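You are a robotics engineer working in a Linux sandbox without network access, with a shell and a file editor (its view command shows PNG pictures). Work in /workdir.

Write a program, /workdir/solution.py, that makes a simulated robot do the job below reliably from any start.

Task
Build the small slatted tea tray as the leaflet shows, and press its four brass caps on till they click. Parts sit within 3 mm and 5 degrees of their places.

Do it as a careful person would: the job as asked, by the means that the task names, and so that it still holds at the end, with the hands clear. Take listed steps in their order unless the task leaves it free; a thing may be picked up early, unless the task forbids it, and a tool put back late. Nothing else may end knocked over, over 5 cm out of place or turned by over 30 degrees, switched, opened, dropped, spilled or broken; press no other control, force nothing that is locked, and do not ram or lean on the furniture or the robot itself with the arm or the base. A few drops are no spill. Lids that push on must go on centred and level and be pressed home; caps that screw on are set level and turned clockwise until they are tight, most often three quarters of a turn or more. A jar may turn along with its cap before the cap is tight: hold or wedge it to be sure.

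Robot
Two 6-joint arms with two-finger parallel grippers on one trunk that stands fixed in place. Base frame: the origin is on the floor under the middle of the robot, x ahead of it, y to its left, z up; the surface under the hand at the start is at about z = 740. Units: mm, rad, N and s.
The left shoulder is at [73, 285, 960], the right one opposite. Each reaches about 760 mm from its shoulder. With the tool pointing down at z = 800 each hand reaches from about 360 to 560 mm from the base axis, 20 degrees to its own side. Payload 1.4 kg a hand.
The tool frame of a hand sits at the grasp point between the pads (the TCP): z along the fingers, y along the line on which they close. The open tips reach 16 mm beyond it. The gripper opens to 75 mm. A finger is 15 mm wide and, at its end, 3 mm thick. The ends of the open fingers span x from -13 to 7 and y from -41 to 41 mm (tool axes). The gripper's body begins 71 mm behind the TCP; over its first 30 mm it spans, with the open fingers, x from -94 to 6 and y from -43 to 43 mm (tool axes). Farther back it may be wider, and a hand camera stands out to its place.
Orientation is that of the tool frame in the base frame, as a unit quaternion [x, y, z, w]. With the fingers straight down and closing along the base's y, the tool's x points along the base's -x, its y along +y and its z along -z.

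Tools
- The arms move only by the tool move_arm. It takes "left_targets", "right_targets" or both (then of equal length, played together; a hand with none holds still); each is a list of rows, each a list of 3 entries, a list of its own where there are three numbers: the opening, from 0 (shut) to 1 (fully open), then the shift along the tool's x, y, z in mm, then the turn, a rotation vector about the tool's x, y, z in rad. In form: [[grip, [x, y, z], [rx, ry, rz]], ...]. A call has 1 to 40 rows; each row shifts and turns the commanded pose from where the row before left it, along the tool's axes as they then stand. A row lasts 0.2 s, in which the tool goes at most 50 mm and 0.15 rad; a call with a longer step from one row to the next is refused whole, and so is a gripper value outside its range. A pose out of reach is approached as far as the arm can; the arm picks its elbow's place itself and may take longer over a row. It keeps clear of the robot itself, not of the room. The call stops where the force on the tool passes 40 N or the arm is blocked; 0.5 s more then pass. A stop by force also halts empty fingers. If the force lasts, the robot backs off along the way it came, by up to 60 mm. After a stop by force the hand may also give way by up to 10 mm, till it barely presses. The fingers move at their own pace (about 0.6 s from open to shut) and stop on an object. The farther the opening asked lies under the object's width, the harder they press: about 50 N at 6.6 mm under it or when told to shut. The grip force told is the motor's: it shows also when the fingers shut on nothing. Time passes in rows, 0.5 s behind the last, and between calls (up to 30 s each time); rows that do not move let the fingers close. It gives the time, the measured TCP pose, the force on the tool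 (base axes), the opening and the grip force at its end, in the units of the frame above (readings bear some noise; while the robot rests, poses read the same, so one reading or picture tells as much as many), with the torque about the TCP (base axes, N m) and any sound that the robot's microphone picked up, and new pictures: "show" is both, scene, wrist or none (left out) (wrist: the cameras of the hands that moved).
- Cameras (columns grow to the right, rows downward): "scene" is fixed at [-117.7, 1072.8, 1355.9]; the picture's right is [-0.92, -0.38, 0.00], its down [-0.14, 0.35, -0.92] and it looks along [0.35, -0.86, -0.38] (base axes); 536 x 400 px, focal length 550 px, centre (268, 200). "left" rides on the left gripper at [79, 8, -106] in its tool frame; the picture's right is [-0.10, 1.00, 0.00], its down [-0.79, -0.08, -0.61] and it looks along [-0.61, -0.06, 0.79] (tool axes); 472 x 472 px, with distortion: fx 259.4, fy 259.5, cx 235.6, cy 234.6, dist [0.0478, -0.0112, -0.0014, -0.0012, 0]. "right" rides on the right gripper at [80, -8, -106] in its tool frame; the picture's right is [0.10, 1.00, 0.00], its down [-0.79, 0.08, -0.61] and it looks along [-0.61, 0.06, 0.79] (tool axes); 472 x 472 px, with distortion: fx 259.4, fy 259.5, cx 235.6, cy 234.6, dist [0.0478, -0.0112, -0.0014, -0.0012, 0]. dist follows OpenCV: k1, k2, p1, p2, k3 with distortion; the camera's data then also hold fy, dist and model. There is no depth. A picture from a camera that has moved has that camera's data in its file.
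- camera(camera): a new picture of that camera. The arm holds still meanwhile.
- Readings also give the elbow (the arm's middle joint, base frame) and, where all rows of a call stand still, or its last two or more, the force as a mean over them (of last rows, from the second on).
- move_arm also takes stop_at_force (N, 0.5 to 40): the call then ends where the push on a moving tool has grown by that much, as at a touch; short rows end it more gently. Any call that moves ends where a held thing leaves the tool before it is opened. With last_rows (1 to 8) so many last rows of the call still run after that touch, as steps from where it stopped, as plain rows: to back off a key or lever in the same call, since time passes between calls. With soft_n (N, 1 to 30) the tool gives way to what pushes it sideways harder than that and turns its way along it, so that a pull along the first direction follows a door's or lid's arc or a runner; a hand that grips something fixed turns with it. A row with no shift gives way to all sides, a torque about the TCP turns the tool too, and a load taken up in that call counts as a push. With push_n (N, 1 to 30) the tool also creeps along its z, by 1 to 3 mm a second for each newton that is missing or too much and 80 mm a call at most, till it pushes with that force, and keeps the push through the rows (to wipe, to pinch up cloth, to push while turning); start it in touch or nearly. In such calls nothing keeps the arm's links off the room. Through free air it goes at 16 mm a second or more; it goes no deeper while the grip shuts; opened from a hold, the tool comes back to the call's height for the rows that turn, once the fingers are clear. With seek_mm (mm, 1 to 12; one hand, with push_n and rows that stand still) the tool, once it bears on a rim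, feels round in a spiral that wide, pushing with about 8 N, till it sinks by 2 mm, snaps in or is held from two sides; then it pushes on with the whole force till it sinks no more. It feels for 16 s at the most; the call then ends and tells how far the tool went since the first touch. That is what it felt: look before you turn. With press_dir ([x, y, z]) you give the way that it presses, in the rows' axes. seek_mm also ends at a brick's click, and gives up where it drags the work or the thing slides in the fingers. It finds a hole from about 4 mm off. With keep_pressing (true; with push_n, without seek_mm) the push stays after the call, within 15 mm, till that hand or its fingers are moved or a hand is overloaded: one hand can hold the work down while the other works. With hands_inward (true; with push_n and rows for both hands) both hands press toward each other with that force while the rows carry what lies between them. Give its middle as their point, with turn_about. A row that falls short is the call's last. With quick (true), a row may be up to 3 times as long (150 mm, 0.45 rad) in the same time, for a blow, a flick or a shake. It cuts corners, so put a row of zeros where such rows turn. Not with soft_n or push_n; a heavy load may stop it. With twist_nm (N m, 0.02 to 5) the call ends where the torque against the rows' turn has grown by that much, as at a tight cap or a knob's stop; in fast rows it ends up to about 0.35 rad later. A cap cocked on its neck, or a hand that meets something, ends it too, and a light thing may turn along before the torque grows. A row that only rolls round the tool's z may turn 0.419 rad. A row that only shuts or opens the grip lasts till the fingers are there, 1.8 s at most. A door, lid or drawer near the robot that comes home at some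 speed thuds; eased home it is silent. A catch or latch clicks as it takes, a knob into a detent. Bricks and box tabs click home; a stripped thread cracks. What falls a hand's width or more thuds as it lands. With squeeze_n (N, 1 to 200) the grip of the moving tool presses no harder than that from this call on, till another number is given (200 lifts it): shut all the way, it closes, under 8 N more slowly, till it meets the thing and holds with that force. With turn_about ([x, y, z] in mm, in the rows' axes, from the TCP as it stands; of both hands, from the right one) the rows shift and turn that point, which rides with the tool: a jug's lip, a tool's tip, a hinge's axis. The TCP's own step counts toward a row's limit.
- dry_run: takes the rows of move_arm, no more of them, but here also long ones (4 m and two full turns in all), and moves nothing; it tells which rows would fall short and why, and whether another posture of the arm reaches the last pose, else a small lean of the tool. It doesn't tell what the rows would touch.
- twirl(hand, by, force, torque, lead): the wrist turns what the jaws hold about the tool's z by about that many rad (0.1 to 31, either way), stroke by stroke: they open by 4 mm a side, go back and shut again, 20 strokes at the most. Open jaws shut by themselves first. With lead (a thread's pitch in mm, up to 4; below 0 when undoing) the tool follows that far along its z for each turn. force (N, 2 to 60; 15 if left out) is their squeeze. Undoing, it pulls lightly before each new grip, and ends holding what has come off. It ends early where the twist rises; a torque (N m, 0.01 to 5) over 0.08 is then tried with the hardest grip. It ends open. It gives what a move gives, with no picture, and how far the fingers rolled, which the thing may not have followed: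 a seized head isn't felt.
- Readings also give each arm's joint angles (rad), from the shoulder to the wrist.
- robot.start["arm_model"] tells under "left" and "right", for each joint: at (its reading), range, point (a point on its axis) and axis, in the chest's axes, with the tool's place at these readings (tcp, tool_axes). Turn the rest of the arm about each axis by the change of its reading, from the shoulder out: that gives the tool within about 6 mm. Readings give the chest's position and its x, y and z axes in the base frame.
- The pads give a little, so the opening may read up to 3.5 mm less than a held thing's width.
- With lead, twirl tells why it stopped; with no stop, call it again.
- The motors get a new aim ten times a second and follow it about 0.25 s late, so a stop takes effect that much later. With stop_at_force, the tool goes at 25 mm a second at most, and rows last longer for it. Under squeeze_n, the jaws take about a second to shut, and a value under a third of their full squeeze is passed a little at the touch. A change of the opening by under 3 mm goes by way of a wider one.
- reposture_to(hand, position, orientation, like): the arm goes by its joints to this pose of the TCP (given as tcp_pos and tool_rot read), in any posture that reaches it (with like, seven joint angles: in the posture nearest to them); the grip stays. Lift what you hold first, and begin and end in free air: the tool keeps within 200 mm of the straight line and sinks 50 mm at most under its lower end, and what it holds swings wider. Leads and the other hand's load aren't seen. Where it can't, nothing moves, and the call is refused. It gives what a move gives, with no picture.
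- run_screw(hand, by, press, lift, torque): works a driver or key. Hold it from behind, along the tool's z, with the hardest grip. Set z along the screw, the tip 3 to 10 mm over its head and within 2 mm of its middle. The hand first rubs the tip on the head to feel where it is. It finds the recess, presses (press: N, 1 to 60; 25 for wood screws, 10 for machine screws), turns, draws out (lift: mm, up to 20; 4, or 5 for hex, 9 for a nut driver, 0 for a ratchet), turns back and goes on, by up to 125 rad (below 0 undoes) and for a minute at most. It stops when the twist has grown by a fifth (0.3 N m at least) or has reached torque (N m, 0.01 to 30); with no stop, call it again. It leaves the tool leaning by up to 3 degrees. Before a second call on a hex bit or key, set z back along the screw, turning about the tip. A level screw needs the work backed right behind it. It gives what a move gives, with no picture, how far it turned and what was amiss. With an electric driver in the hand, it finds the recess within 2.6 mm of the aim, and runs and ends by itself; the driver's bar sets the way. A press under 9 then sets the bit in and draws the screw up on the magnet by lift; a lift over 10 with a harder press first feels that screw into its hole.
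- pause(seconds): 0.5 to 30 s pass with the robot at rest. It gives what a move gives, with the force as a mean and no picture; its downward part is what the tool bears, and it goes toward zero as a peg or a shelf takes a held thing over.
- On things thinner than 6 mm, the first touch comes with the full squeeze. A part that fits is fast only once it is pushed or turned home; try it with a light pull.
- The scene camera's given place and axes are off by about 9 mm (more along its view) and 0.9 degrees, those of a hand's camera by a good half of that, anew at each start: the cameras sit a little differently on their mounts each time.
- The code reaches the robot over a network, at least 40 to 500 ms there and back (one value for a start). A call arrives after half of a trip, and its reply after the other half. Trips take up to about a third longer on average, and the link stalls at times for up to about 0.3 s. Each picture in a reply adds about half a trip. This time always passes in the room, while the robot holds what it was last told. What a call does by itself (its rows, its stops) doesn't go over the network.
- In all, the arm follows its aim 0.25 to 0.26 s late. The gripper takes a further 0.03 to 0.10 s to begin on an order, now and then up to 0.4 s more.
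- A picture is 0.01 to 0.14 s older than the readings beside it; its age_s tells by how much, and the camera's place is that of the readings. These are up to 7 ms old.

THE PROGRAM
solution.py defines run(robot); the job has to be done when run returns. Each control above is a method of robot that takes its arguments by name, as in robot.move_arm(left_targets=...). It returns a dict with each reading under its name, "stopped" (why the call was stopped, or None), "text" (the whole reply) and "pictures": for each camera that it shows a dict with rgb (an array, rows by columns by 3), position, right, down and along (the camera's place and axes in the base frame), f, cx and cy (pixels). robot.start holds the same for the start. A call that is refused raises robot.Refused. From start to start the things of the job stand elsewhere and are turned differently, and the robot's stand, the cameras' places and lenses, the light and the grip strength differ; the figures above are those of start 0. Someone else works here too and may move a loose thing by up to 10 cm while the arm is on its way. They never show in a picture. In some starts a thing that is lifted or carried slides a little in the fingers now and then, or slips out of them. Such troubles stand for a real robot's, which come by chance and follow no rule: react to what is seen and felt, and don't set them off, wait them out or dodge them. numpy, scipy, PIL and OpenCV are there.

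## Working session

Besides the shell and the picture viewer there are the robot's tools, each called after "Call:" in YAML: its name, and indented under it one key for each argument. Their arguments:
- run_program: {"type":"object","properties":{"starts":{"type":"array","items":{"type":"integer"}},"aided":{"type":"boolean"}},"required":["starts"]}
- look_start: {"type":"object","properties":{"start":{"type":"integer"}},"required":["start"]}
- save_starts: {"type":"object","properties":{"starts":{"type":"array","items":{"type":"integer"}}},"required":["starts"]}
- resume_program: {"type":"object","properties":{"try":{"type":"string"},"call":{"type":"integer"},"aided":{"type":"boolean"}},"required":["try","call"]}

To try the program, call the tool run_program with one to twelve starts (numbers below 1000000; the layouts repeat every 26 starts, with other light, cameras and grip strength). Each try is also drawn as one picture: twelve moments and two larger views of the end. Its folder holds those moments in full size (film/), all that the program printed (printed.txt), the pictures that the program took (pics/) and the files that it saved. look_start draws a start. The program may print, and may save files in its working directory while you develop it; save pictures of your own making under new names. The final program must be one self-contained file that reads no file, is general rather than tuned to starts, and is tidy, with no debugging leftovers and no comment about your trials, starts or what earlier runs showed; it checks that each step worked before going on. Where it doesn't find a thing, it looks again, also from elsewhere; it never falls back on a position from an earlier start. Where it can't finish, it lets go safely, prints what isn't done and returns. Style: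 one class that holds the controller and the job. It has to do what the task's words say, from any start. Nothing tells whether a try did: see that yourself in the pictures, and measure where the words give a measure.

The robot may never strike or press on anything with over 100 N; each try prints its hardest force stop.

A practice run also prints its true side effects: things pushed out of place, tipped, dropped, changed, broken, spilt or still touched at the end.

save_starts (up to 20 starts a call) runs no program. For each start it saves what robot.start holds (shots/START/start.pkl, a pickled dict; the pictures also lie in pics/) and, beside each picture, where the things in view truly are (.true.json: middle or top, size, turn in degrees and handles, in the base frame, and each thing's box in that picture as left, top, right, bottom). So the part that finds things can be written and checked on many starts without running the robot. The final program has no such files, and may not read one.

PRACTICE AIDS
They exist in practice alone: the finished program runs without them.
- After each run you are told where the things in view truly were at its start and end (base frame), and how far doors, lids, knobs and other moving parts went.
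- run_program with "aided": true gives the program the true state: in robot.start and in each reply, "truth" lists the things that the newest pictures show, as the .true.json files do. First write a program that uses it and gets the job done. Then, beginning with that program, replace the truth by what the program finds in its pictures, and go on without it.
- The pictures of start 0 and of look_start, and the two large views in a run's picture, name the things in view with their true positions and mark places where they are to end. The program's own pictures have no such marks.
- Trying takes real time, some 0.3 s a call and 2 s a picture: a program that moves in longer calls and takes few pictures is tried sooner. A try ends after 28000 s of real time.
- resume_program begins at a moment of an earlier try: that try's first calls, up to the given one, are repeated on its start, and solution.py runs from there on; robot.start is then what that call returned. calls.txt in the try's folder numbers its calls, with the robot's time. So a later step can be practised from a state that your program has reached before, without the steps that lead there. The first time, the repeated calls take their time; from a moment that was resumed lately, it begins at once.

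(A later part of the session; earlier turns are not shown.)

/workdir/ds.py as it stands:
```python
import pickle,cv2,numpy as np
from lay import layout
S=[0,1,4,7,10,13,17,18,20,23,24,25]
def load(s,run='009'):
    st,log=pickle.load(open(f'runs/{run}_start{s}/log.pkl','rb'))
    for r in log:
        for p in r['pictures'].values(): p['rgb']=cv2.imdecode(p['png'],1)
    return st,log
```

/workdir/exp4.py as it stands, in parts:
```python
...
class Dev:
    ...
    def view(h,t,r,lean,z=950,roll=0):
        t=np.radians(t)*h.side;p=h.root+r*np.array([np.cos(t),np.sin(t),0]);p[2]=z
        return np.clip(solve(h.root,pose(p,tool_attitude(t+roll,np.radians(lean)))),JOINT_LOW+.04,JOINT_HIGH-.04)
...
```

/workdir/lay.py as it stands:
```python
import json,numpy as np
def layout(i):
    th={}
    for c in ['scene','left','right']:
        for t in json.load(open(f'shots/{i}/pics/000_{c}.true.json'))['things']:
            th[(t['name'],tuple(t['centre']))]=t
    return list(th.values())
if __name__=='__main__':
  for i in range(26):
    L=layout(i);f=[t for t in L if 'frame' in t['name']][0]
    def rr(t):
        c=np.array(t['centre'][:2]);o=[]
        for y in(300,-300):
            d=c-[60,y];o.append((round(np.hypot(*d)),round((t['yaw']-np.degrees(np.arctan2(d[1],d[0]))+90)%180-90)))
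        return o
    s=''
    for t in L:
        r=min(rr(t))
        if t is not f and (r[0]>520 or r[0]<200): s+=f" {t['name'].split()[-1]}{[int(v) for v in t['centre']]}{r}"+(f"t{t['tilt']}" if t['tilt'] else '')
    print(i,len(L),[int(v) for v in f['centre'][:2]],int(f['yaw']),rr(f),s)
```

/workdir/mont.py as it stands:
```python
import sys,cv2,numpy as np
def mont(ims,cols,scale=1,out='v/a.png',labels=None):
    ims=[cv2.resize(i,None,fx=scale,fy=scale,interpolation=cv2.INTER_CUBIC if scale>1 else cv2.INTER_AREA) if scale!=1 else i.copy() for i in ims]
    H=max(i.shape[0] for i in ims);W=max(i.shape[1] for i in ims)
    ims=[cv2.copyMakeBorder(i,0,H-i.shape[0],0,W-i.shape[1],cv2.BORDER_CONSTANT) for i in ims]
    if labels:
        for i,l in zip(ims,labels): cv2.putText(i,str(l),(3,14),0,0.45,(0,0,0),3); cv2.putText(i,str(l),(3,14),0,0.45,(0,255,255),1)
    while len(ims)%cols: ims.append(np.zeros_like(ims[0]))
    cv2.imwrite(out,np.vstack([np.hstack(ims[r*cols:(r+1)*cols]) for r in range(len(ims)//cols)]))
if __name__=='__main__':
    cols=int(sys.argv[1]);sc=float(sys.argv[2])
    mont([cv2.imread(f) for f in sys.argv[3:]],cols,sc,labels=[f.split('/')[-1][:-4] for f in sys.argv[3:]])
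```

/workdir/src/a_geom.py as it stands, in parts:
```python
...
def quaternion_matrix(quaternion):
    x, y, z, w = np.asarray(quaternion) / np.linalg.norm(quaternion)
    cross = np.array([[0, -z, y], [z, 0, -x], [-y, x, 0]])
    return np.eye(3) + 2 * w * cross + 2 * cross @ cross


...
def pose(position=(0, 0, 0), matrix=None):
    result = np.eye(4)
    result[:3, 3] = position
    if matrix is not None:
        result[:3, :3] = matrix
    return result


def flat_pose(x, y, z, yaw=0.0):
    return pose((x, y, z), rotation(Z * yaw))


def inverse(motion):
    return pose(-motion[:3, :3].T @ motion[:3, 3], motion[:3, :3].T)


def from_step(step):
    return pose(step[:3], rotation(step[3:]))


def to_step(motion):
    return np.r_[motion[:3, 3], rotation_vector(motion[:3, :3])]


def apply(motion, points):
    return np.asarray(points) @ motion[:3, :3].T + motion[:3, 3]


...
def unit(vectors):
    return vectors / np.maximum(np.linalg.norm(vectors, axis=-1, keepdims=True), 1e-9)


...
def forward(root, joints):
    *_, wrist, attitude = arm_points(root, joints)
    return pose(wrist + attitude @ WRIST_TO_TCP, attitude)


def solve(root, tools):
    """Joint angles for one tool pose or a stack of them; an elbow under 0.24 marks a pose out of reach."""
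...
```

```bash
cd /workdir && cat > src/b_shapes.py <<'E'


# ---------------------------------------------------------------- shapes

# A shape is a table of short pieces of edge and some boxes that hide what lies behind them. A piece holds
# its bevel's axis (0:3), its direction (3:6), its outward direction (6:9), half the angle through which the
# surface turns there (9), the bevel's radius (10) and its length (11).
ROUND = np.pi / 2


def edge(start, end, outward, spread=np.pi / 4, bevel=0.6, spacing=5.0):
    start, end, outward = np.asarray(start, float), np.asarray(end, float), unit(np.asarray(outward, float))
    length = np.linalg.norm(end - start)
    count = max(1, int(length / spacing))
    points = start + np.outer((np.arange(count) + 0.5) / count, end - start)
    if spread < ROUND:
        points -= outward * bevel / np.cos(spread)
    rest = np.r_[(end - start) / length, outward, spread, bevel, length / count]
    return np.c_[points, np.tile(rest, (count, 1))]


def face(corners, normal, **style):
    """The edges round a flat face; its corners run counter-clockwise about the normal, those of a hole clockwise."""
    corners = np.asarray(corners, float)
    return np.vstack([edge(a, b, normal + unit(np.cross(b - a, normal)), **style)
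                      for a, b in zip(corners, np.roll(corners, -1, 0))])


def prism(corners, depth, **style):
    """The edges of the solid that lies behind a face by the vector depth."""
    corners, normal = np.asarray(corners, float), -unit(np.asarray(depth, float))
    pieces = [face(corners, normal, **style), face(corners[::-1] + depth, -normal, **style)]
    sides = unit(np.cross(np.roll(corners, -1, 0) - corners, normal))
    for corner, before, after in zip(corners, np.roll(sides, 1, 0), sides):
        turn = np.arctan2(np.cross(before, after) @ normal, before @ after)
        if turn > 0.1:
            pieces.append(edge(corner, corner + depth, before + after, turn / 2, **style))
    return np.vstack(pieces)


def rectangle(half_x, half_y, z):
    return np.array([[half_x, half_y, z], [-half_x, half_y, z], [-half_x, -half_y, z], [half_x, -half_y, z]])


def circle(x, y, z, radius, count=12):
    angles = np.arange(count) * 2 * np.pi / count
    return [x, y, z] + radius / np.cos(np.pi / count) * np.c_[np.cos(angles), np.sin(angles), 0 * angles]


def rounded_rectangle(half_x, half_y, z, radius):
    angles = np.linspace(0, np.pi / 2, 4) + np.arange(4)[:, None] * np.pi / 2
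    arcs = radius * np.stack([np.cos(angles), np.sin(angles), 0 * angles], -1)
    return (rectangle(half_x - radius, half_y - radius, z)[:, None] + arcs).reshape(-1, 3)


def cylinder(x, y, low, high, radius, bevel, count=12):
    shank = [edge((x, y, low), (x, y, high - bevel), way, ROUND, radius, 3.0) for way in (X + 0.1 * Y, -X - 0.1 * Y)]
    return np.vstack(shank + [face(circle(x, y, high, radius, count), Z, bevel=bevel)])


def box(x, y, z):
    return np.sort(np.array([x, y, z], float), 1).T


def make_shape(colour, pieces, boxes):
    return Record(colour=colour, pieces=np.vstack(pieces), boxes=np.array(boxes).reshape(-1, 2, 3))


SIGNS = [(1, 1), (-1, 1), (-1, -1), (1, -1)]
RIM_HEIGHT, PIN_HEIGHT, PIN_X, PIN_Y, POCKET_X, SLAT_PITCH = 46.0, 66.0, 107.0, 52.0, 60.0, 20.4


def frame_shape():
    side = [(100, 64), (65.5, 64), (65.5, 70), (54.5, 70), (54.5, 64), (-54.5, 64), (-54.5, 70), (-65.5, 70),
            (-65.5, 64), (-100, 64)]
    opening = np.c_[np.r_[side, -np.array(side)], np.full(20, RIM_HEIGHT)]
    pieces = [prism(rectangle(114, 76, RIM_HEIGHT), -Z * RIM_HEIGHT, spacing=7.0), face(opening[::-1], Z, spacing=5.0)]
    boxes = [box((-114, 114), (-76, 76), (0, 8))]
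    for sign in (1, -1):
        boxes += [box((100 * sign, 114 * sign), (-76, 76), (0, RIM_HEIGHT)),
                  box((-114, 114), (70 * sign, 76 * sign), (0, RIM_HEIGHT))]
    for a, b in SIGNS:
        pieces.append(cylinder(PIN_X * a, PIN_Y * b, RIM_HEIGHT + 2, PIN_HEIGHT, 3.0, 1.2, 6))
        boxes.append(box((PIN_X * a - 2.3, PIN_X * a + 2.3), (PIN_Y * b - 2.3, PIN_Y * b + 2.3), (0, PIN_HEIGHT - 1)))
    return make_shape('red', pieces, boxes)


def finger_shape(width):
    front = [(5.94, 2.68, 13.57), (6.17, 7.46, -14.1), (6.1, 23.0, -51.4)]
    back = [(5.01, 0.19, 14.3), (-8.42, -0.19, 11.41), (-60.0, 2.65, -47.8)]
    pieces = []
    for sign in (1, -1):
        outer, inner = [(np.array(line) + Y * width / 2) * (1, sign, 1) for line in (front, back)]
        pieces += [edge(a, b, Y * sign, ROUND, 0.0, 3.0) for a, b in zip(outer, outer[1:])]
        pieces.append(edge(inner[0], outer[0], Z + X, ROUND, 0.0, 1.2))
        if width > 30:
            pieces += [edge(a, b, -Y * sign, ROUND, 0.0, 4.0) for a, b in zip(inner, inner[1:])]
    return make_shape('black', pieces, [])


FRAME = frame_shape()
E
cat > src/c_vision.py <<'E'


# ---------------------------------------------------------------- pictures

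def project(lens, points):
    depth = np.maximum(points[..., 2], 1.0)
    x, y = points[..., 0] / depth, points[..., 1] / depth
    k1, k2, p1, p2, k3 = lens.dist
    square = np.minimum(x * x + y * y, 2.5)
    gain = 1 + square * (k1 + square * (k2 + square * k3))
    return np.stack([lens.fx * (x * gain + 2 * p1 * x * y + p2 * (square + 2 * x * x)) + lens.cx,
                     lens.fy * (y * gain + p1 * (square + 2 * y * y) + 2 * p2 * x * y) + lens.cy], -1)


def rays(lens, pixels):
    matrix = np.array([[lens.fx, 0, lens.cx], [0, lens.fy, lens.cy], [0, 0, 1]])
    flat = cv2.undistortPoints(np.asarray(pixels, np.float64).reshape(-1, 1, 2), matrix, lens.dist).reshape(-1, 2)
    return np.c_[flat, np.ones(len(flat))]


def sample(image, pixels):
    """The image's values at an array of pixel positions with two leading axes."""
    pixels = pixels.astype(np.float32)
    return cv2.remap(image, pixels[..., 0], pixels[..., 1], cv2.INTER_LINEAR, borderMode=cv2.BORDER_REPLICATE)


def ramp(values, low, high):
    return np.clip((values - low) / (high - low), 0, 1)


def blurred(image, sigma):
    return cv2.GaussianBlur(image, (0, 0), sigma)


def balanced(rgb):
    """The picture without its colour cast; the gripper's grey body, always in view, is the reference."""
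    rows, columns = rgb.shape[:2]
    grey = rgb[int(rows * 0.81):int(rows * 0.91), int(columns * 0.38):int(columns * 0.62)].reshape(-1, 3).mean(0) + 2
    return (rgb * np.clip(grey[1] / grey, 0.8, 1.25)).astype(np.float32)


def colour_maps(image):
    """For each colour of the work, how far each pixel is of it (0 to 1)."""
    red, green, blue = np.log(blurred(image, 0.6) + 6).transpose(2, 0, 1)
    warm, yellow = red - green, green - blue
    lit = green - np.percentile(green[:int(len(green) * 0.65)], 75)
    reddish = ramp(warm - 0.2 * yellow, 0.12, 0.3) * ramp(warm, 0.15, 0.35)
    neutral = ramp(np.hypot(warm, yellow), 0.2, 0.1)
    return {'red': reddish,
            'tan': ramp(yellow, 0.2, 0.35) * ramp(warm, -0.02, 0.08) * (1 - reddish),
            'green': ramp(warm, -0.04, -0.1) * ramp(yellow, 0.02, 0.08),
            'grey': ramp(warm + yellow, 0.16, 0.06) * ramp(yellow, 0.08, 0.02) * ramp(lit, -0.7, -0.4),
            'black': neutral * ramp(lit, -0.3, -0.6)}


def edge_maps(image):
    """Edge strength (0 to 1) across each of eight directions."""
    smooth = np.sqrt(blurred(image, 0.8) + 8)
    across, down = cv2.Sobel(smooth, cv2.CV_32F, 1, 0), cv2.Sobel(smooth, cv2.CV_32F, 0, 1)
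    xx, yy, xy = [cv2.transform(product, np.ones((1, 3))) for product in (across * across, down * down, across * down)]
    angles = np.arange(8) * np.pi / 8
    strengths = [cv2.sqrt(np.abs(xx * float(c * c) + yy * float(s * s) + xy * float(2 * c * s)))
                 for c, s in zip(np.cos(angles), np.sin(angles))]
    strengths = [np.maximum(strength - strengths[index - 4], 0) for index, strength in enumerate(strengths)]
    return [strength / (strength + 3) for strength in strengths]


def gripper_mask(lens, size, mount, width, margin):
    """True where the hand does not hide the room."""
    mask = np.ones(size, np.uint8)
    tip = [(6, 0, 14.3), (6, 2.7, 13.6), (-8.4, 0, 11.6)]
    knee = [(6.2, 0, -14), (6.2, 7.5, -14), (-30.5, 1, -14), (-30.5, 6, -14)]
    base = [(6.1, 1, -62), (6.1, 27.5, -62), (-72, 3, -62), (-72, 20, -62)]
    solids = [(np.array(a + b) + Y * width / 2) * (1, sign, 1) for a, b in ((tip, knee), (knee, base)) for sign in (1, -1)]
    for solid in solids:
        pixels = project(lens, apply(inverse(mount), solid))
        cv2.fillConvexPoly(mask, cv2.convexHull(np.round(pixels).astype(np.int32)), 0)
    mask[int(project(lens, apply(inverse(mount), (6, 0, -56)))[1]):] = 0
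    return cv2.erode(mask, np.ones((2 * margin + 1,) * 2, np.uint8), borderValue=0) > 0


def picture_layers(view, key):
    """Colour or edge maps of a view, blurred to a scale; they are made when first needed."""
    if key not in view.layers:
        name, scale = key
        if scale:
            sharp = picture_layers(view, (name, 0))
            view.layers[key] = np.array([blurred(layer, scale) for layer in sharp]) if name == 'edges' else blurred(sharp, scale)
        elif name == 'edges':
            view.layers[key] = edge_maps(view.image)
        else:
            view.layers.update({(colour, 0): layer for colour, layer in colour_maps(view.image).items()})
    return view.layers[key]


def hidden(points, eye, boxes):
    """Which points have one of the boxes between them and the eye."""
    if not len(boxes):
        return np.zeros(len(points), bool)
    towards = eye - points
    towards = np.where(np.abs(towards) < 1e-6, 1e-6, towards)
    cuts = (boxes[None] - points[:, None, None]) / towards[:, None, None]
    enter, leave = cuts.min(2).max(2), cuts.max(2).min(2)
    return ((enter < leave) & (leave > 0) & (enter < 1)).any(1)


def visible_edges(view, shape, place, blockers=()):
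    """The pieces of a shape that a view shows when the shape lies at place (camera axes).

    Blockers are other things, as pairs of their place in the shape's axes and their boxes.
    """
    pieces, eye = shape.pieces, inverse(place)[:3, 3]
    along, outward, spread = pieces[:, 3:6], pieces[:, 6:9], pieces[:, 9]
    sideways = unit(np.cross(along, eye - pieces[:, :3]))
    sideways *= np.where(np.sum(sideways * outward, 1) < 0, -1, 1)[:, None]
    outline = np.sum(sideways * outward, 1) >= np.cos(spread) - 1e-9
    crease = ~outline & (np.sum((eye - pieces[:, :3]) * outward, 1) > 0) & (spread > 0.6)
    bulge = np.where(outline[:, None], sideways, outward)
    points = pieces[:, :3] + bulge * pieces[:, 10:11]
    probes = points + bulge * 0.8
    inside = apply(place, points)
    pixels = project(view.lens, inside)
    rows, columns = view.free.shape
    keep = (outline | crease) & (inside[:, 2] > 25) & (np.abs(inside[:, :2]).max(1) < 1.3 * inside[:, 2])
    keep &= view.free[np.clip(pixels[:, 1], 0, rows - 1).astype(int), np.clip(pixels[:, 0], 0, columns - 1).astype(int)]
    keep[keep] = ~hidden(probes[keep], eye, shape.boxes)
    for where, boxes in blockers:
        back = inverse(where)
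        keep[keep] = ~hidden(apply(back, probes[keep]), apply(back, eye), boxes)
    points, pixels, inside = points[keep], pixels[keep], inside[keep]
    shifts = np.stack([project(view.lens, inside + 0.1 * axis) - pixels for axis in place[:3, :3].T], -1) * 10
    tangent = np.einsum('nij,nj->ni', shifts, along[keep])
    normal = unit(tangent[:, ::-1] * (1, -1))
    normal *= np.where(np.einsum('ni,nij,nj->n', normal, shifts, sideways[keep]) < 0, -1, 1)[:, None]
    weight = np.minimum(np.linalg.norm(tangent, axis=1) * pieces[keep, 11] / 4, 1) * np.where(outline[keep], 1, 0.3)
    return Record(pixels=pixels, normal=normal, outline=outline[keep], weight=weight, points=points,
                  motion=np.concatenate([shifts, np.cross(points[:, None], shifts)], -1))


def match_scores(view, shape, edges, steps, scale):
    """How well the edges, moved by each of the steps, lie on the picture's edges and colour borders."""
    rows, columns = view.free.shape
    moved = steps.astype(np.float32) @ edges.motion.transpose(2, 1, 0).reshape(6, -1).astype(np.float32)
    x, y = np.split(moved + edges.pixels.T.ravel().astype(np.float32), 2, 1)
    direction = np.round(np.arctan2(edges.normal[:, 1], edges.normal[:, 0]) * 8 / np.pi).astype(int) % 8
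    stack = picture_layers(view, ('edges', scale)).reshape(-1, columns)
    found = cv2.remap(stack, x, np.clip(y, 0, rows - 1) + (direction * rows).astype(np.float32), cv2.INTER_NEAREST)
    scores = found @ edges.weight.astype(np.float32)
    colour = picture_layers(view, (shape.colour, scale))
    dx, dy = (edges.normal.T * (1 + scale)).astype(np.float32)
    inner, outer = [cv2.remap(colour, x + sign * dx, y + sign * dy, cv2.INTER_NEAREST, borderMode=cv2.BORDER_REPLICATE)
                    for sign in (-1, 1)]
    return (scores + (inner - 0.7 * outer) @ (edges.weight * edges.outline).astype(np.float32)) / edges.weight.sum()


def search(view, shape, place, doubt, blockers):
    """The best match among many poses drawn from the doubt (a covariance of steps in the shape's axes)."""
    random = np.random.default_rng(0)
    root = np.linalg.cholesky(doubt)
    edges = visible_edges(view, shape, place, blockers)
    if len(edges.weight) < 6:
        return place
    across = np.einsum('ni,nij->nj', edges.normal, edges.motion) @ root
    _, sizes, axes = np.linalg.svd(across * np.sqrt(edges.weight / edges.weight.sum())[:, None], full_matrices=False)
    basis = axes @ root.T
    crowd = np.zeros((1, 6))
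    scales = [scale for scale in (6.0, 3.0, 1.6) if scale < sizes[0] * 0.8] + [0.8]
    for number, scale in enumerate(scales + [0.8]):
        fine = 0.5 if number == len(scales) else 1.0
        spread = np.full(6, 1.3) if number == 0 else np.minimum(fine * 0.6 * scale / np.maximum(sizes, 1e-6), 0.5)
        count = 4000 if number == 0 else 1500
        crowd = np.r_[crowd, crowd[random.integers(len(crowd), size=count)] + random.normal(size=(count, 6)) * spread]
        scores = match_scores(view, shape, edges, crowd @ basis, scale) - 0.003 * np.sum(crowd ** 2, 1)
        crowd = crowd[np.argsort(-scores)[:30]]
    return place @ from_step(crowd[0] @ basis)


def edge_offsets(view, edges, reach):
    """For each piece, how far out the nearest clear edge of the picture lies (px), and how clear it is."""
    spots = np.arange(-reach - 1.5, reach + 1.51, 0.5)
    tangent = edges.normal[:, ::-1] * (1, -1)
    line = edges.pixels[:, None] + spots[None, :, None] * edges.normal[:, None]
    profile = sum(sample(view.image, line + shift * tangent[:, None]) for shift in (-1.2, 0, 1.2)) / 3
    profile = (profile[:, 2:] + 2 * profile[:, 1:-1] + profile[:, :-2]) / 4
    slope = np.linalg.norm(profile[:, 2:] - profile[:, :-2], axis=2)
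    spots, middle = spots[3:-3], slope[:, 1:-1]
    peaks = (middle >= slope[:, 2:]) & (middle > slope[:, :-2])
    merit = np.where(peaks, middle * np.exp(-0.5 * (spots / (0.6 * reach)) ** 2), 0)
    best, index = merit.argmax(1), np.arange(len(merit))
    before, at, after = slope[index, best], slope[index, best + 1], slope[index, best + 2]
    offsets = spots[best] + 0.25 * np.clip((before - after) / np.minimum(before - 2 * at + after, -1e-6), -1, 1)
    return offsets, np.where(merit.max(1) > 0, ramp(at, 2.5, 10), 0)


def refine(view, shape, place, guess, doubt, blockers):
    """Draws the shape's edges onto those of the picture; gives its place, the doubt left and the support."""
    prior = np.linalg.inv(doubt)
    knowledge = np.zeros((6, 6))
    for reach in (3.0, 2.5, 2.0, 1.5, 1.5):
        edges = visible_edges(view, shape, place, blockers)
        if len(edges.weight) < 6:
            return Record(place=guess, doubt=doubt, knowledge=0 * knowledge, support=0.0, seen=0.0, colour=0.0)
        offsets, clear = edge_offsets(view, edges, reach)
        across = np.einsum('ni,nij->nj', edges.normal, edges.motion)
        strayed, step = to_step(inverse(guess) @ place), np.zeros(6)
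        for tolerance in (reach, reach / 2, reach / 3):
            left = offsets - across @ step
            weight = edges.weight * clear / (1 + (left / tolerance) ** 2) ** 2 / 0.5 ** 2
            knowledge = across.T @ (across * weight[:, None])
            step = np.linalg.solve(knowledge + prior, across.T @ (weight * offsets) - prior @ strayed)
        place = place @ from_step(step)
    outline = edges.weight * edges.outline
    colour = sample(picture_layers(view, (shape.colour, 0)), (edges.pixels - 1.8 * edges.normal)[None])[0]
    return Record(place=place, doubt=np.linalg.inv(knowledge + prior), knowledge=knowledge, seen=outline.sum(),
                  support=outline @ (clear * (np.abs(left) < 0.8)) / max(outline.sum(), 1),
                  colour=outline @ colour / max(outline.sum(), 1))


def fit(view, shape, guess, doubt, blockers=()):
    """Finds a shape near a guess, both in the camera's axes."""
    return refine(view, shape, search(view, shape, guess, doubt, blockers), guess, doubt, blockers)


def doubt_of(shift, turn):
    """A covariance of steps from spreads in mm and in degrees."""
    return np.diag(np.r_[np.broadcast_to(shift, 3), np.radians(np.broadcast_to(turn, 3))] ** 2)


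def carry(motion):
    """The matrix that turns a small step in the inner axes of a motion into one in its outer axes."""
    matrix, (x, y, z) = motion[:3, :3], motion[:3, 3]
    return np.block([[matrix, np.array([[0, -z, y], [z, 0, -x], [-y, x, 0]]) @ matrix], [np.zeros((3, 3)), matrix]])


def carried(doubt, motion):
    matrix = carry(motion)
    return matrix @ doubt @ matrix.T
E
cat > vd.py <<'E'
for f in('a_geom','b_shapes','c_vision'): exec(open(f'src/{f}.py').read())
from ds import *
from mont import mont
np.set_printoptions(precision=2,suppress=True,linewidth=170)
def mkview(r,h=None):
    h=h or r['h'];p=r['pictures'][h];root=np.array([60,300*(1 if h=='left' else -1),960.])
    T=pose(r[h+'_tcp_pos'],quaternion_matrix(r[h+'_tool_rot']));C=pose(p['position'],np.array([p['right'],p['down'],p['along']]).T)
    v=Record(h=h,root=root,lens=Record(fx=p['f'],fy=p['fy'],cx=p['cx'],cy=p['cy'],dist=np.array(p['dist'],float)),image=balanced(p['rgb']),layers={},joints=solve(root,T),width=r[h+'_gripper_width'],given=inverse(T)@C,tag=r.get('tag'))
    v.free=np.zeros((472,472),bool);v.free[3:320,3:-3]=1
    return v
def overlay(v,items,S=1,gain=1):
    im=cv2.resize(np.clip(v.image[...,::-1]*gain,0,255).astype(np.uint8),None,fx=S,fy=S,interpolation=cv2.INTER_CUBIC)
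    for it in items:
        e=visible_edges(v,it[0],it[1],it[2] if len(it)>2 else ())
        for u,n,o in zip(e.pixels,e.normal,e.outline):
            t=np.array([n[1],-n[0]])*1.5/S**.5;a,b=[tuple((((u+s*t)+.5)*S*16-8).astype(int)) for s in(-1,1)]
            cv2.line(im,a,b,(0,255,0) if o else (255,255,0),1,cv2.LINE_AA,4)
    return im
E
cat > t3.py <<'E'
exec(open('vd.py').read())
import time
ims=[];M={}
for s in S:
    st,log=load(s)
    for h in('left','right'):
        V=[mkview(r) for r in log if r['h']==h and r['tag']=='fingers']+[mkview(r) for r in log if r['h']==h and r['tag']=='survey'][3:6]
        out=[]
        for v in V:
            g=inverse(v.given);D=carried(doubt_of(4,1),inverse(g));t=time.time()
            f=fit(v,finger_shape(v.width),g,D);out.append(f)
        print(s,h[0],to_step(inverse(v.given)@inverse(out[0].place))*[1,1,1,57,57,57],np.array([f.support for f in out]),[to_step(inverse(out[0].place)@f.place)[:3].round(1).tolist() for f in out[1:3]],round(time.time()-t,2))
        if len(ims)<6: ims.append(overlay(V[1],[(finger_shape(V[1].width),out[1].place)])[150:340])
mont(ims,3)
E
python3 t3.py
```

```text
0 l [ 3.91 -5.06  4.31  0.75 -0.    0.35] [0.97 0.97 0.95 0.97 0.95] [[-0.2, 0.1, 0.3], [-7.3, -1.1, 7.0]] 0.08
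0 r [ 0.98  5.05  0.95  0.47  0.47 -0.33] [0.83 0.94 0.96 0.95 0.96] [[-0.3, -0.0, 0.5], [-5.5, 0.4, 5.4]] 0.06
1 l [ 0.24  0.1  -0.29  0.71  0.22 -0.13] [0.95 1.   0.93 0.95 0.9 ] [[-0.1, -0.1, 0.2], [-5.3, -0.6, 4.6]] 0.06
1 r [-4.08 -1.55 -0.03  0.25 -0.07  0.12] [0.95 0.86 0.95 0.9  0.96] [[0.3, -0.1, -0.4], [-6.3, 0.9, 5.6]] 0.06
4 l [ 0.31  4.41 -1.84  0.02  0.84 -0.35] [0.96 0.99 0.91 0.94 0.94] [[-0.3, 0.0, 0.6], [-3.9, -0.4, 2.7]] 0.06
4 r [-0.84  4.28 13.57 -0.04 -0.17  0.23] [0.87 0.91 0.9  0.95 0.95] [[-0.3, -0.0, 0.6], [-9.4, 1.0, 11.5]] 0.06
7 l [-2.22 -0.08 -5.02 -0.29  0.12 -0.07] [1.   1.   0.88 0.96 0.72] [[0.4, 0.0, -0.5], [-3.1, -0.2, 1.0]] 0.06
7 r [-1.88  1.95  2.77  0.13 -0.08 -0.13] [0.94 0.94 0.94 0.91 0.96] [[0.2, -0.0, -0.3], [-4.6, 0.7, 4.0]] 0.06
10 l [ 2.92 -0.28  2.95 -0.17 -0.    0.07] [0.99 1.   0.97 0.96 0.91] [[-0.3, -0.0, 0.5], [-4.4, -0.5, 3.2]] 0.06
10 r [ 7.17 -0.3   2.23  0.6   0.99  0.42] [0.93 0.95 0.96 0.91 0.95] [[-0.3, 0.0, 0.6], [-7.5, 0.0, 7.6]] 0.06
13 l [ 1.57  0.06 -5.41 -0.01  0.54  0.08] [0.99 1.   0.9  0.97 0.94] [[-0.2, -0.0, 0.6], [-4.3, -0.5, 2.5]] 0.06
13 r [ 4.15 -0.94  2.26  0.1   0.58  0.56] [0.98 0.85 0.9  0.9  0.95] [[0.3, 0.0, -0.2], [-2.8, 0.1, 1.2]] 0.05
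17 l [-3.05  6.87 -1.33 -0.06 -0.08 -0.  ] [0.99 1.   0.94 0.96 0.96] [[-0.0, 0.1, 0.1], [-5.4, -0.2, 5.2]] 0.06
17 r [-0.42  3.71 -0.1  -0.05  0.06  0.06] [0.94 0.92 0.87 0.91 0.95] [[-0.1, -0.1, 0.2], [-5.2, 0.4, 4.5]] 0.06
18 l [-2.06  0.77 -0.6   0.39 -0.08  0.11] [0.98 0.99 0.85 0.96 0.92] [[-0.6, -0.0, 1.2], [-4.6, -0.3, 3.7]] 0.06
18 r [-2.3   0.86 -3.47  0.54 -0.19 -0.06] [0.89 0.97 0.9  0.94 0.96] [[0.3, -0.0, -0.5], [-3.9, 0.3, 2.4]] 0.06
20 l [ 4.62  6.47 -9.25  0.27 -0.08 -0.28] [0.96 0.96 0.8  0.88 0.89] [[0.4, 0.1, -0.8], [1.0, 0.6, -5.2]] 0.06
20 r [-3.56  1.59 -0.2  -0.05 -0.27  0.17] [0.96 0.95 0.93 0.95 0.95] [[-0.1, -0.0, 0.1], [-5.3, 0.9, 4.6]] 0.06
23 l [-1.8   3.09 -6.85  0.19  0.23  0.4 ] [1.   1.   0.86 0.95 0.8 ] [[0.4, 0.0, -0.6], [-1.3, -0.1, -1.7]] 0.06
23 r [-2.    2.71  0.86  0.48 -0.22  0.3 ] [0.97 0.95 0.84 0.91 0.95] [[-0.2, -0.1, 0.4], [-4.7, 0.6, 4.0]] 0.06
24 l [ 0.39  3.04  1.15 -0.01 -0.16 -0.25] [0.99 0.99 0.83 0.96 0.93] [[0.5, 0.0, -0.7], [-4.5, -0.6, 3.7]] 0.07
24 r [-2.42  3.7  12.86  0.43  0.7  -0.25] [0.97 0.9  0.95 0.91 0.96] [[-0.3, -0.0, 0.6], [-9.7, 1.4, 12.4]] 0.06
25 l [-2.36  1.92  0.6   0.05  0.57  0.29] [0.99 0.96 0.94 0.96 0.96] [[-0.3, 0.0, 0.7], [-5.8, -0.4, 5.6]] 0.07
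25 r [ 2.63  3.69  6.54 -0.09  0.27  0.18] [0.98 1.   0.96 0.94 0.95] [[0.1, -0.1, -0.2], [-7.6, 0.3, 8.6]] 0.06
```

View /workdir/v/a.png

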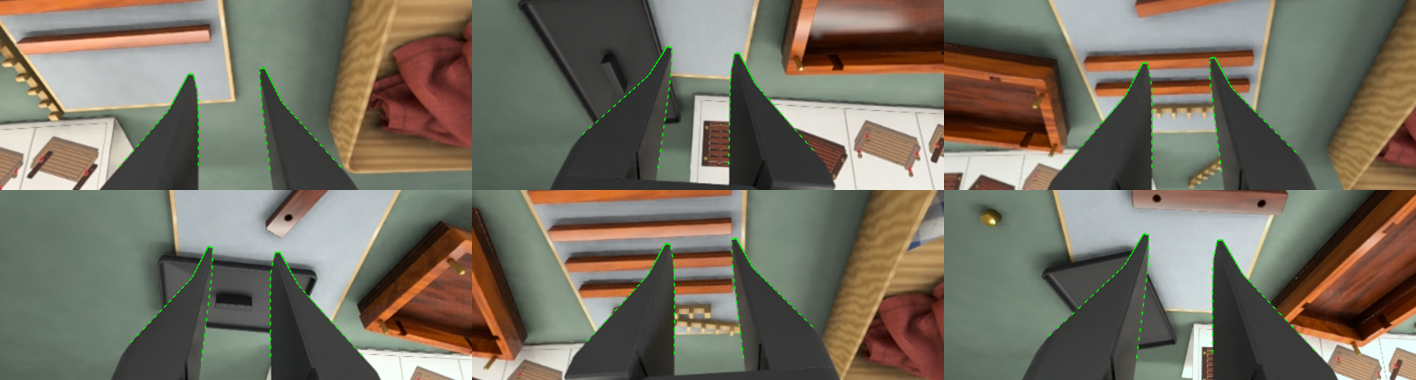

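```bash
cd /workdir && cat >> src/c_vision.py <<'E'


# ---------------------------------------------------------------- maps of the table

CELL = 2.0


def table_map(views, cameras, height, low, high):
    """The colour maps of several views, laid onto a level plane and averaged; near, steep views count most."""
    x, y = np.meshgrid(np.arange(low[0], high[0], CELL), np.arange(low[1], high[1], CELL))
    points = np.stack([x, y, np.full_like(x, height)], -1).astype(np.float32)
    sums = {colour: np.zeros(x.shape, np.float32) for colour in COLOURS}
    total = np.zeros(x.shape, np.float32)
    for view, camera in zip(views, cameras):
        inside = apply(inverse(camera).astype(np.float32), points)
        pixels = project(view.lens, inside)
        weight = sample(view.free.astype(np.float32), pixels) * (np.abs(inside[..., :2]).max(-1) < 1.3 * inside[..., 2])
        distance = np.linalg.norm(inside, axis=-1)
        weight *= ((camera[2, 3] - height) / distance) ** 4 * (300 / distance) ** 2
        total += weight
        for colour in COLOURS:
            sums[colour] += weight * sample(picture_layers(view, (colour, 0)), pixels)
    return Record(low=np.array(low, float), seen=total > 1e-3,
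                  layers={colour: layer / np.maximum(total, 1e-3) for colour, layer in sums.items()})


def footprint(length, width, yaw, reach):
    """A turned rectangle as a kernel that reaches so many mm from its middle."""
    x, y = np.meshgrid(*[np.arange(-int(reach / CELL), int(reach / CELL) + 1) * CELL] * 2)
    along, across = x * np.cos(yaw) + y * np.sin(yaw), y * np.cos(yaw) - x * np.sin(yaw)
    return (ramp(length / 2 - np.abs(along), -CELL / 2, CELL / 2)
            * ramp(width / 2 - np.abs(across), -CELL / 2, CELL / 2)).astype(np.float32)


def find_patches(ground, layer, length, width, border, count):
    """The places (score, x, y, yaw) where a rectangle is best filled by a layer and its border is not."""
    reach = np.hypot(length, width) / 2 + 2 * border
    turns = 1 if length == width else 24 if width > 50 else 60
    best, best_yaw = np.full(layer.shape, -1, np.float32), np.zeros(layer.shape)
    for yaw in np.arange(turns) * np.pi / turns:
        inner = footprint(length, width, yaw, reach)
        sides = footprint(length, width + 2 * border, yaw, reach) - footprint(length, width + border, yaw, reach)
        ends = footprint(length + 2 * border, width, yaw, reach) - footprint(length + border, width, yaw, reach)
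        kernel = inner / inner.sum() - 0.7 * sides / sides.sum() - 0.3 * ends / ends.sum()
        score = cv2.filter2D(layer, -1, kernel, borderType=cv2.BORDER_CONSTANT)
        best_yaw[score > best] = yaw
        best = np.maximum(best, score)
    patches = []
    x, y = np.meshgrid(*[np.arange(size) * CELL for size in layer.shape[::-1]])
    for _ in range(count):
        index = np.unravel_index(best.argmax(), best.shape)
        if best[index] < 0.15:
            break
        yaw, dx, dy = best_yaw[index], x - x[index], y - y[index]
        patches.append((float(best[index]), x[index] + ground.low[0], y[index] + ground.low[1], yaw))
        best[(np.abs(dx * np.cos(yaw) + dy * np.sin(yaw)) < 0.7 * length + 3)
             & (np.abs(dy * np.cos(yaw) - dx * np.sin(yaw)) < 0.6 * width + 5)] = -1
    return patches


# ---------------------------------------------------------------- calibration

# The unknowns of one hand: six joint offsets and a step from the camera's given place to its true one.
HAND_DOUBT = np.diag(np.r_[[0.03] * 6, 4, 4, 6, np.radians([0.6] * 3)] ** 2)
MODEL_DOUBT = doubt_of(0.8, 0.2)


def camera_pose(hand, joints, errors=None):
    errors = hand.errors if errors is None else errors
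    return forward(hand.root, joints + errors[:6]) @ hand.given_mount @ from_step(errors[6:])


def slopes(function, values):
    """A function's value and its derivatives."""
    value = function(values)
    return value, np.stack([(function(values + 1e-5 * step) - value) / 1e-5 for step in np.eye(len(values))], 1)


def weigh(knowledge, doubt):
    """What is left of a fit's knowledge when a further doubt is added."""
    return knowledge @ np.linalg.inv(np.eye(6) + doubt @ knowledge)


def adjust(hands, sightings, world, table_guess):
    """Fits the hands' errors and the world (table height, then x, y, yaw of each place of the frame).

    A sighting is of the fingers (stay is None) or of the frame at one of its places. Gives the world, the
    covariance of all unknowns and each sighting's misfit.
    """
    values = np.r_[hands[0].errors, hands[1].errors, world]
    middle = np.r_[np.zeros(24), table_guess, world[1:]]
    prior = np.diag(1 / np.r_[np.tile(np.diag(HAND_DOUBT), 2), 4.0, np.tile([60.0 ** 2, 60.0 ** 2, 0.1], len(world) // 3)])
    for _ in range(3):
        normal, pull, misfits = prior.copy(), prior @ (middle - values), []
        for sighting in sightings:
            index = np.arange(12) + 12 * hands.index(sighting.hand)
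            if sighting.stay is not None:
                index = np.r_[index, 25 + 3 * sighting.stay + np.arange(2), 24, 27 + 3 * sighting.stay]

            def misfit(unknowns, sighting=sighting):
                hand = sighting.hand
                if sighting.stay is None:
                    return to_step(inverse(hand.given_mount @ from_step(unknowns[6:]) @ sighting.place))
                seen = camera_pose(hand, sighting.joints, unknowns[:12]) @ sighting.place
                return to_step(inverse(seen) @ flat_pose(*unknowns[12:]))

            off, matrix = slopes(misfit, values[index])
            misfits.append(off @ sighting.knowledge @ off)
            weighted = matrix.T @ sighting.knowledge / (1 + (misfits[-1] / 40 if _ else 0))
            normal[np.ix_(index, index)] += weighted @ matrix
            pull[index] -= weighted @ off
        values = values + np.linalg.solve(normal, pull)
    hands[0].errors, hands[1].errors = values[:12], values[12:24]
    return values[24:], np.linalg.inv(normal), misfits
E
sed -i 's/^def colour_maps(image):/COLOURS = ("red", "tan", "brass", "green", "grey", "black")\n\n\n&/; s/^            .green.: ramp(warm, -0.04/            '"'brass'"': ramp(yellow, 0.5, 0.8) * ramp(warm, -0.02, 0.05) * ramp(warm - 0.2 * yellow, 0.2, 0.1),\n&/' src/c_vision.py
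cat > t4.py <<'E'
exec(open('vd.py').read())
import time,sys
def calibrate(s,verbose=True):
    st,log=load(s);hands=[];sg=[];V={}
    for h in('left','right'):
        V[h]=[mkview(r) for r in log if r['h']==h and r['pictures']]
        H=Record(name=h,root=V[h][0].root,errors=np.zeros(12),given_mount=V[h][0].given);hands.append(H)
        for v in V[h]:
            v.hand=H
            if v.tag=='fingers':
                g=inverse(H.given_mount);f=fit(v,finger_shape(v.width),g,carried(HAND_DOUBT[6:,6:],H.given_mount))
                sg.append(Record(hand=H,stay=None,place=f.place,knowledge=weigh(f.knowledge,doubt_of(.4,.3))))
    world,cov,mis=adjust(hands,sg,np.array([740.]),740)
    A=V['left']+V['right']
    for v in A: v.free=gripper_mask(v.lens,(472,472),v.hand.given_mount@from_step(v.hand.errors[6:]),v.width,3)
    sv=[v for v in A if v.tag=='survey'];t=time.time()
    g=table_map(sv,[camera_pose(v.hand,v.joints) for v in sv],770,(200,-400),(800,400))
    P=find_patches(g,g.layers['red'],228,152,30,3);F=[t for t in layout(s) if 'frame' in t['name']][0]
    if verbose: print(s,np.array(P[0]),[round(p[0],2) for p in P[1:]],F['centre'],round(np.radians(F['yaw'])%np.pi,2),round(time.time()-t,1))
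    world,cov,mis=adjust(hands,sg,np.r_[740,P[0][1:]],740);out=[];ims=[]
    for v in A:
        if v.tag!='cal': continue
        H=v.hand;idx=np.r_[np.arange(12)+12*hands.index(H),25,26,24,27];u=np.r_[H.errors,world[[1,2,0,3]]]
        pl=lambda u:inverse(camera_pose(H,v.joints,u[:12]))@flat_pose(*u[12:]);g0=pl(u)
        _,Jm=slopes(lambda u:to_step(inverse(g0)@pl(u)),u);c=cov[np.ix_(idx,idx)].copy()
        if len(out)==0: c[12:,12:]=np.diag([15,15,2,.08])**2
        D=Jm@c@Jm.T+carried(MODEL_DOUBT,inverse(g0))*2
        f=fit(v,FRAME,g0,D);out.append(f);ims.append(overlay(v,[(FRAME,f.place)])[:330])
        if f.support>.55:
            sg.append(Record(hand=H,stay=0,joints=v.joints,place=f.place,knowledge=weigh(f.knowledge,carried(MODEL_DOUBT,inverse(f.place)))))
            world,cov,mis=adjust(hands,sg,world,740)
    if verbose: print('  sup',(np.array([f.support for f in out])*100).astype(int),'mis',np.array(mis).round().astype(int),world,round(time.time()-t,1))
    return hands,A,world,ims,out
if __name__=='__main__':
  C={}
  for s in [int(a) for a in sys.argv[1:]] or S:
    hands,A,world,ims,out=calibrate(s);C[s]=([(h.errors,h.given_mount) for h in hands],world)
    if len(sys.argv)>1: mont([ims[i] for i in np.argsort([f.support for f in out])[:6]],3)
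  if len(sys.argv)==1: pickle.dump(C,open('cal009.pkl','wb'))
E
python3 t4.py
```

```text
0 [  0.74 450.   -94.     1.7 ] [0.29, 0.2] [441.0, -103.0, 773.0] 1.68 0.6
  sup [ 41  80  83  70  78  84  71  79  84  97  76  67  77  76 100  85] mis [ 1  1  2  1 76  5  1  6  3  1  3  3  3  1  3  2  1  3  0] [ 741.12  432.49 -101.97    1.67] 2.9
1 [  0.68 592.    10.     1.31] [0.26, 0.24] [581.0, 5.0, 773.0] 1.33 0.7
  sup [94 96 89 81 74 75 73 79 78 78 81 69 82 99 83 82] mis [ 2  1  1  1  2  1 34  1  1  8  1  1  4  0  0  1  2  2  3  3] [738.92 579.48   1.2    1.32] 3.2
4 [  0.65 566.   -56.     2.88] [0.4, 0.33] [557.0, -50.0, 773.0] 2.9 0.5
  sup [82 74 78 74 80 77 79 72 86 77 78 83 85 80 96 83] mis [1 2 2 1 2 2 1 4 3 3 1 1 1 2 2 2 3 1 1 1] [740.57 552.3  -43.15   2.91] 2.4
7 [  0.71 424.    10.     1.44] [0.36, 0.27] [425.0, 9.0, 773.0] 1.5 0.6
  sup [89 98 98 77 96 76 81 77 73 50 61 59 79 68 66 47] mis [ 0  0  5  5  1  1  0  2  1  1  1  1 63 21  8 18 53 15] [737.74 415.79  -1.25   1.47] 2.2
10 [  0.75 440.   -46.     1.44] [0.28, 0.24] [439.0, -38.0, 773.0] 1.45 0.5
  sup [86 86 98 79 73 93 74 83 73 88 89 92 75 98 96 80] mis [0 1 1 1 2 0 2 5 1 2 1 1 3 9 2 2 1 4 2 1] [740.15 441.17 -25.55   1.48] 2.4
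13 [  0.73 444.    46.     0.13] [0.37, 0.3] [436.0, 48.0, 773.0] 0.07 0.7
  sup [ 83  95  80  94  78  94  96  79  83 100  94  82  65  94  71  79] mis [0 1 0 0 3 9 3 4 4 1 3 2 1 2 1 1 1 1 1 1] [740.58 433.54  54.55   0.08] 2.7
17 [  0.57 656.    12.     1.57] [0.31, 0.27] [597.0, 15.0, 773.0] 1.55 0.5
  sup [45 81 61 77 80 74 77 80 70 73 50 31 55 74 66 47] mis [ 2  2  5  3 23  9  4  3  5  1  2 19 17 26 17 33] [737.81 576.47  -8.2    1.5 ] 2.0
18 [  0.58 558.   -30.     1.57] [0.34, 0.3] [547.0, -38.0, 773.0] 1.57 0.5
  sup [85 84 86 31 71 77 13 80 85 77 83 80 77 98 84 85] mis [ 1  4  1  1  1  6 43  3  1  7  1  2  1  3  1  2  2  1] [740.32 539.75 -33.78   1.57] 2.0
20 [  0.53 514.    36.     1.31] [0.26, 0.24] [508.0, 49.0, 773.0] 1.33 0.5
  sup [93 89 78 74 74 75 76 81 79 84 76 81 76 97 89 94] mis [3 1 0 1 2 3 4 4 3 3 1 1 1 1 1 2 2 3 0 3] [740.44 501.67  64.55   1.36] 2.1
23 [  0.61 544.   -20.     1.57] [0.32, 0.22] [533.0, -29.0, 773.0] 1.54 0.5
  sup [89 81 75 82 74 76 78 78 68 79 77 79 78 76 97 82] mis [0 1 1 2 1 1 1 1 1 1 1 0 9 1 1 4 3 4 2 3] [740.95 526.63 -37.56   1.51] 2.1
24 [  0.75 496.   -30.     1.57] [0.38, 0.33] [498.0, -39.0, 773.0] 1.64 0.5
  sup [89 99 76 82 78 77 46 79 79 83 96 77 72 72 98 94] mis [2 1 1 1 3 2 1 2 4 4 1 1 0 1 1 2 0 1 0] [740.73 510.69 -56.08   1.6 ] 1.9
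25 [   0.67  414.   -146.      1.57] [0.28, 0.23] [424.0, -149.0, 773.0] 1.55 0.5
  sup [66 94 80 65 77 78 83 78 81 76 97 96 76 96 78 89] mis [ 3  2  0  1 61  2  3  2  6 43  5  7  2  4 14  2  1  2  2  0] [ 740.52  431.   -141.66    1.58] 2.1
```

```bash
cd /workdir && python3 t4.py 18 >/dev/null; cp v/a.png v/b.png; python3 t4.py 7 >/dev/null; python3 -c "
import cv2,numpy as np;cv2.imwrite('v/a.png',np.vstack([cv2.imread('v/a.png'),cv2.imread('v/b.png')[:330]]))"
```

```text
(no output)
```

View /workdir/v/a.png

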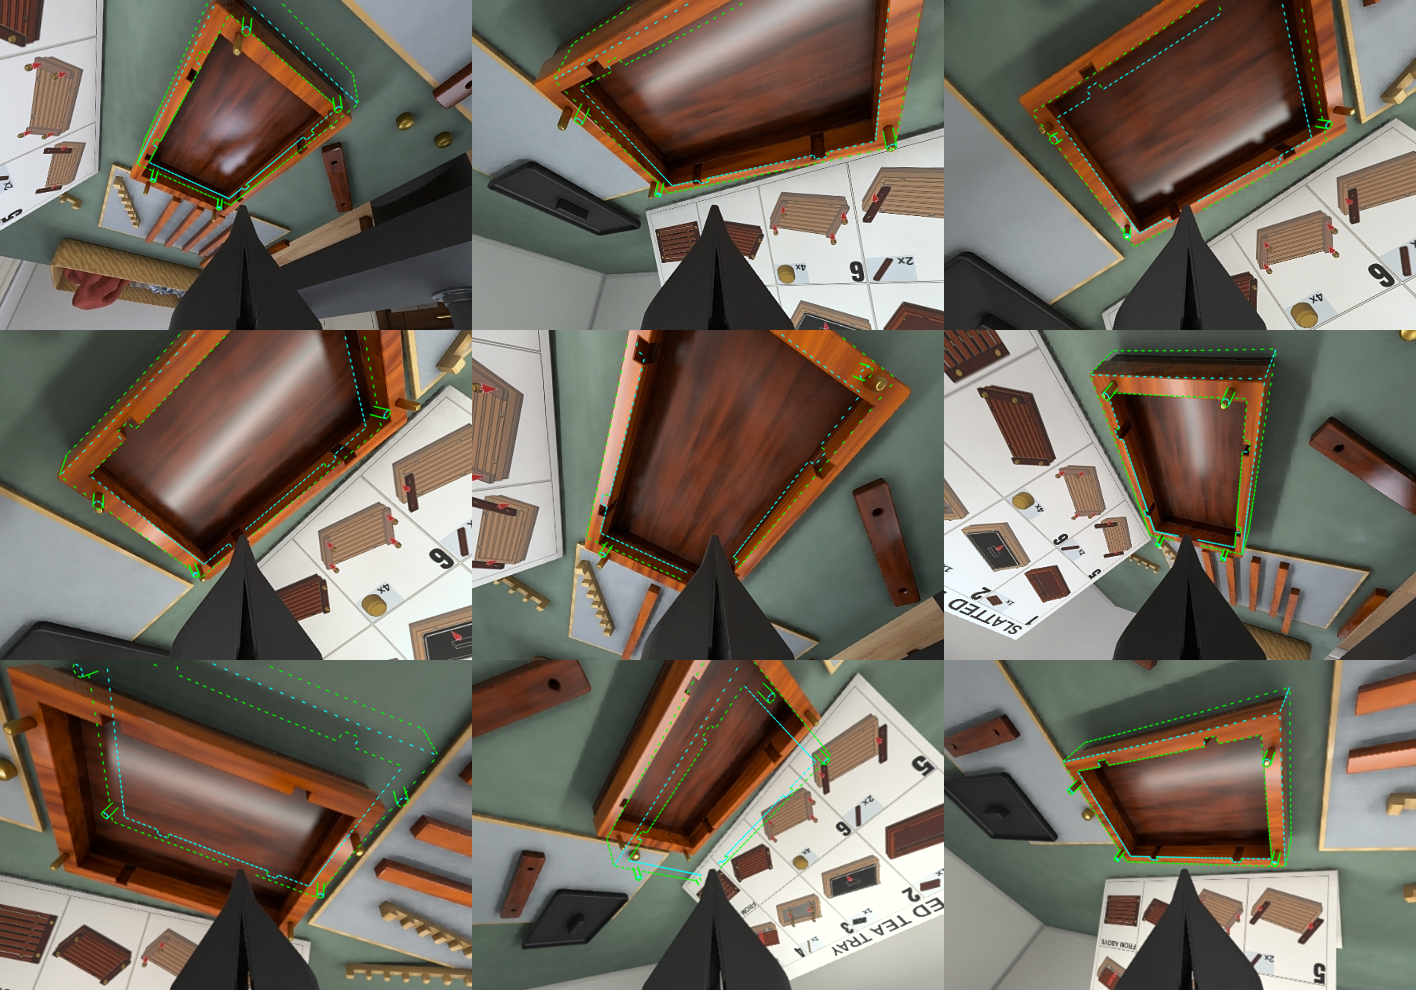

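```bash
cd /workdir && cat >> vd.py <<'E'
def rectify(v,T,o,ex,ey,w,h,s=6,grid=5,gain=1):
    gx,gy=np.meshgrid((np.arange(int(w*s))+.5)/s,(np.arange(int(h*s))+.5)/s)
    P=np.array(o,float)+gx[...,None]*np.array(ex)+gy[...,None]*np.array(ey)
    u=project(v.lens,apply(T,P)).astype(np.float32)
    im=cv2.remap(v.image[...,::-1].copy(),u[...,0],u[...,1],cv2.INTER_CUBIC)
    im=(255*np.clip(im/255.,0,1)**(1/gain)).astype(np.uint8)
    if grid:
        for x in np.arange(0,w,grid):
            for y in np.arange(0,h,grid): cv2.circle(im,(int(x*s),int(y*s)),1,(0,255,0),-1)
    return im
E
cat > t5.py <<'E'
exec(open('t4.py').read().split("if __name__")[0])
C=[]
for s in(4,10,13,20,23):
    hands,A,world,ims,out=calibrate(s,False)
    for v in A:
        if v.tag not in('cal','survey'): continue
        g=inverse(camera_pose(v.hand,v.joints))@flat_pose(*world[[1,2,0,3]]);e=inverse(g)[:3,3]
        for ax,half in((0,114),(1,76)):
            for sg in(1,-1):
                d=e[ax]*sg-half
                if d<80: continue
                c=np.zeros(3);c[ax]=sg*half;c[1-ax]=sg*(190-half)*(1 if ax==0 else -1)
                u=project(v.lens,apply(g,c))
                if 20<u[0]<450 and 20<u[1]<300 and v.free[int(u[1]),int(u[0])]: C.append((d/np.linalg.norm(e-c)**2,v,g,ax,sg,half,c,e))
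C.sort(key=lambda c:-c[0]);ims=[]
for _,v,g,ax,sg,half,c,e in C[:6]:
    f=fit(v,FRAME,g,doubt_of(2,.5));ex=np.zeros(3);ex[1-ax]=-np.sign(c[1-ax])
    print(ax,sg,e,f.support)
    ims.append(rectify(v,f.place,c-ex*10+Z*70,ex,-Z,60,80,s=4,grid=10,gain=1.8))
mont(ims,6)
E
python3 t5.py
```

```text
1 -1 [  26.03 -220.45  228.5 ] 0.8230575187275002
1 1 [-55.42 201.62 241.02] 0.7708228033706129
1 1 [  8.96 228.57 250.05] 0.8040005600305984
0 1 [236.39   1.39 251.34] 0.8047899268390828
1 1 [-192.41  343.79  325.04] 0.5248361647224288
0 -1 [-380.81   70.5   306.61] 0.6986202241636573
```

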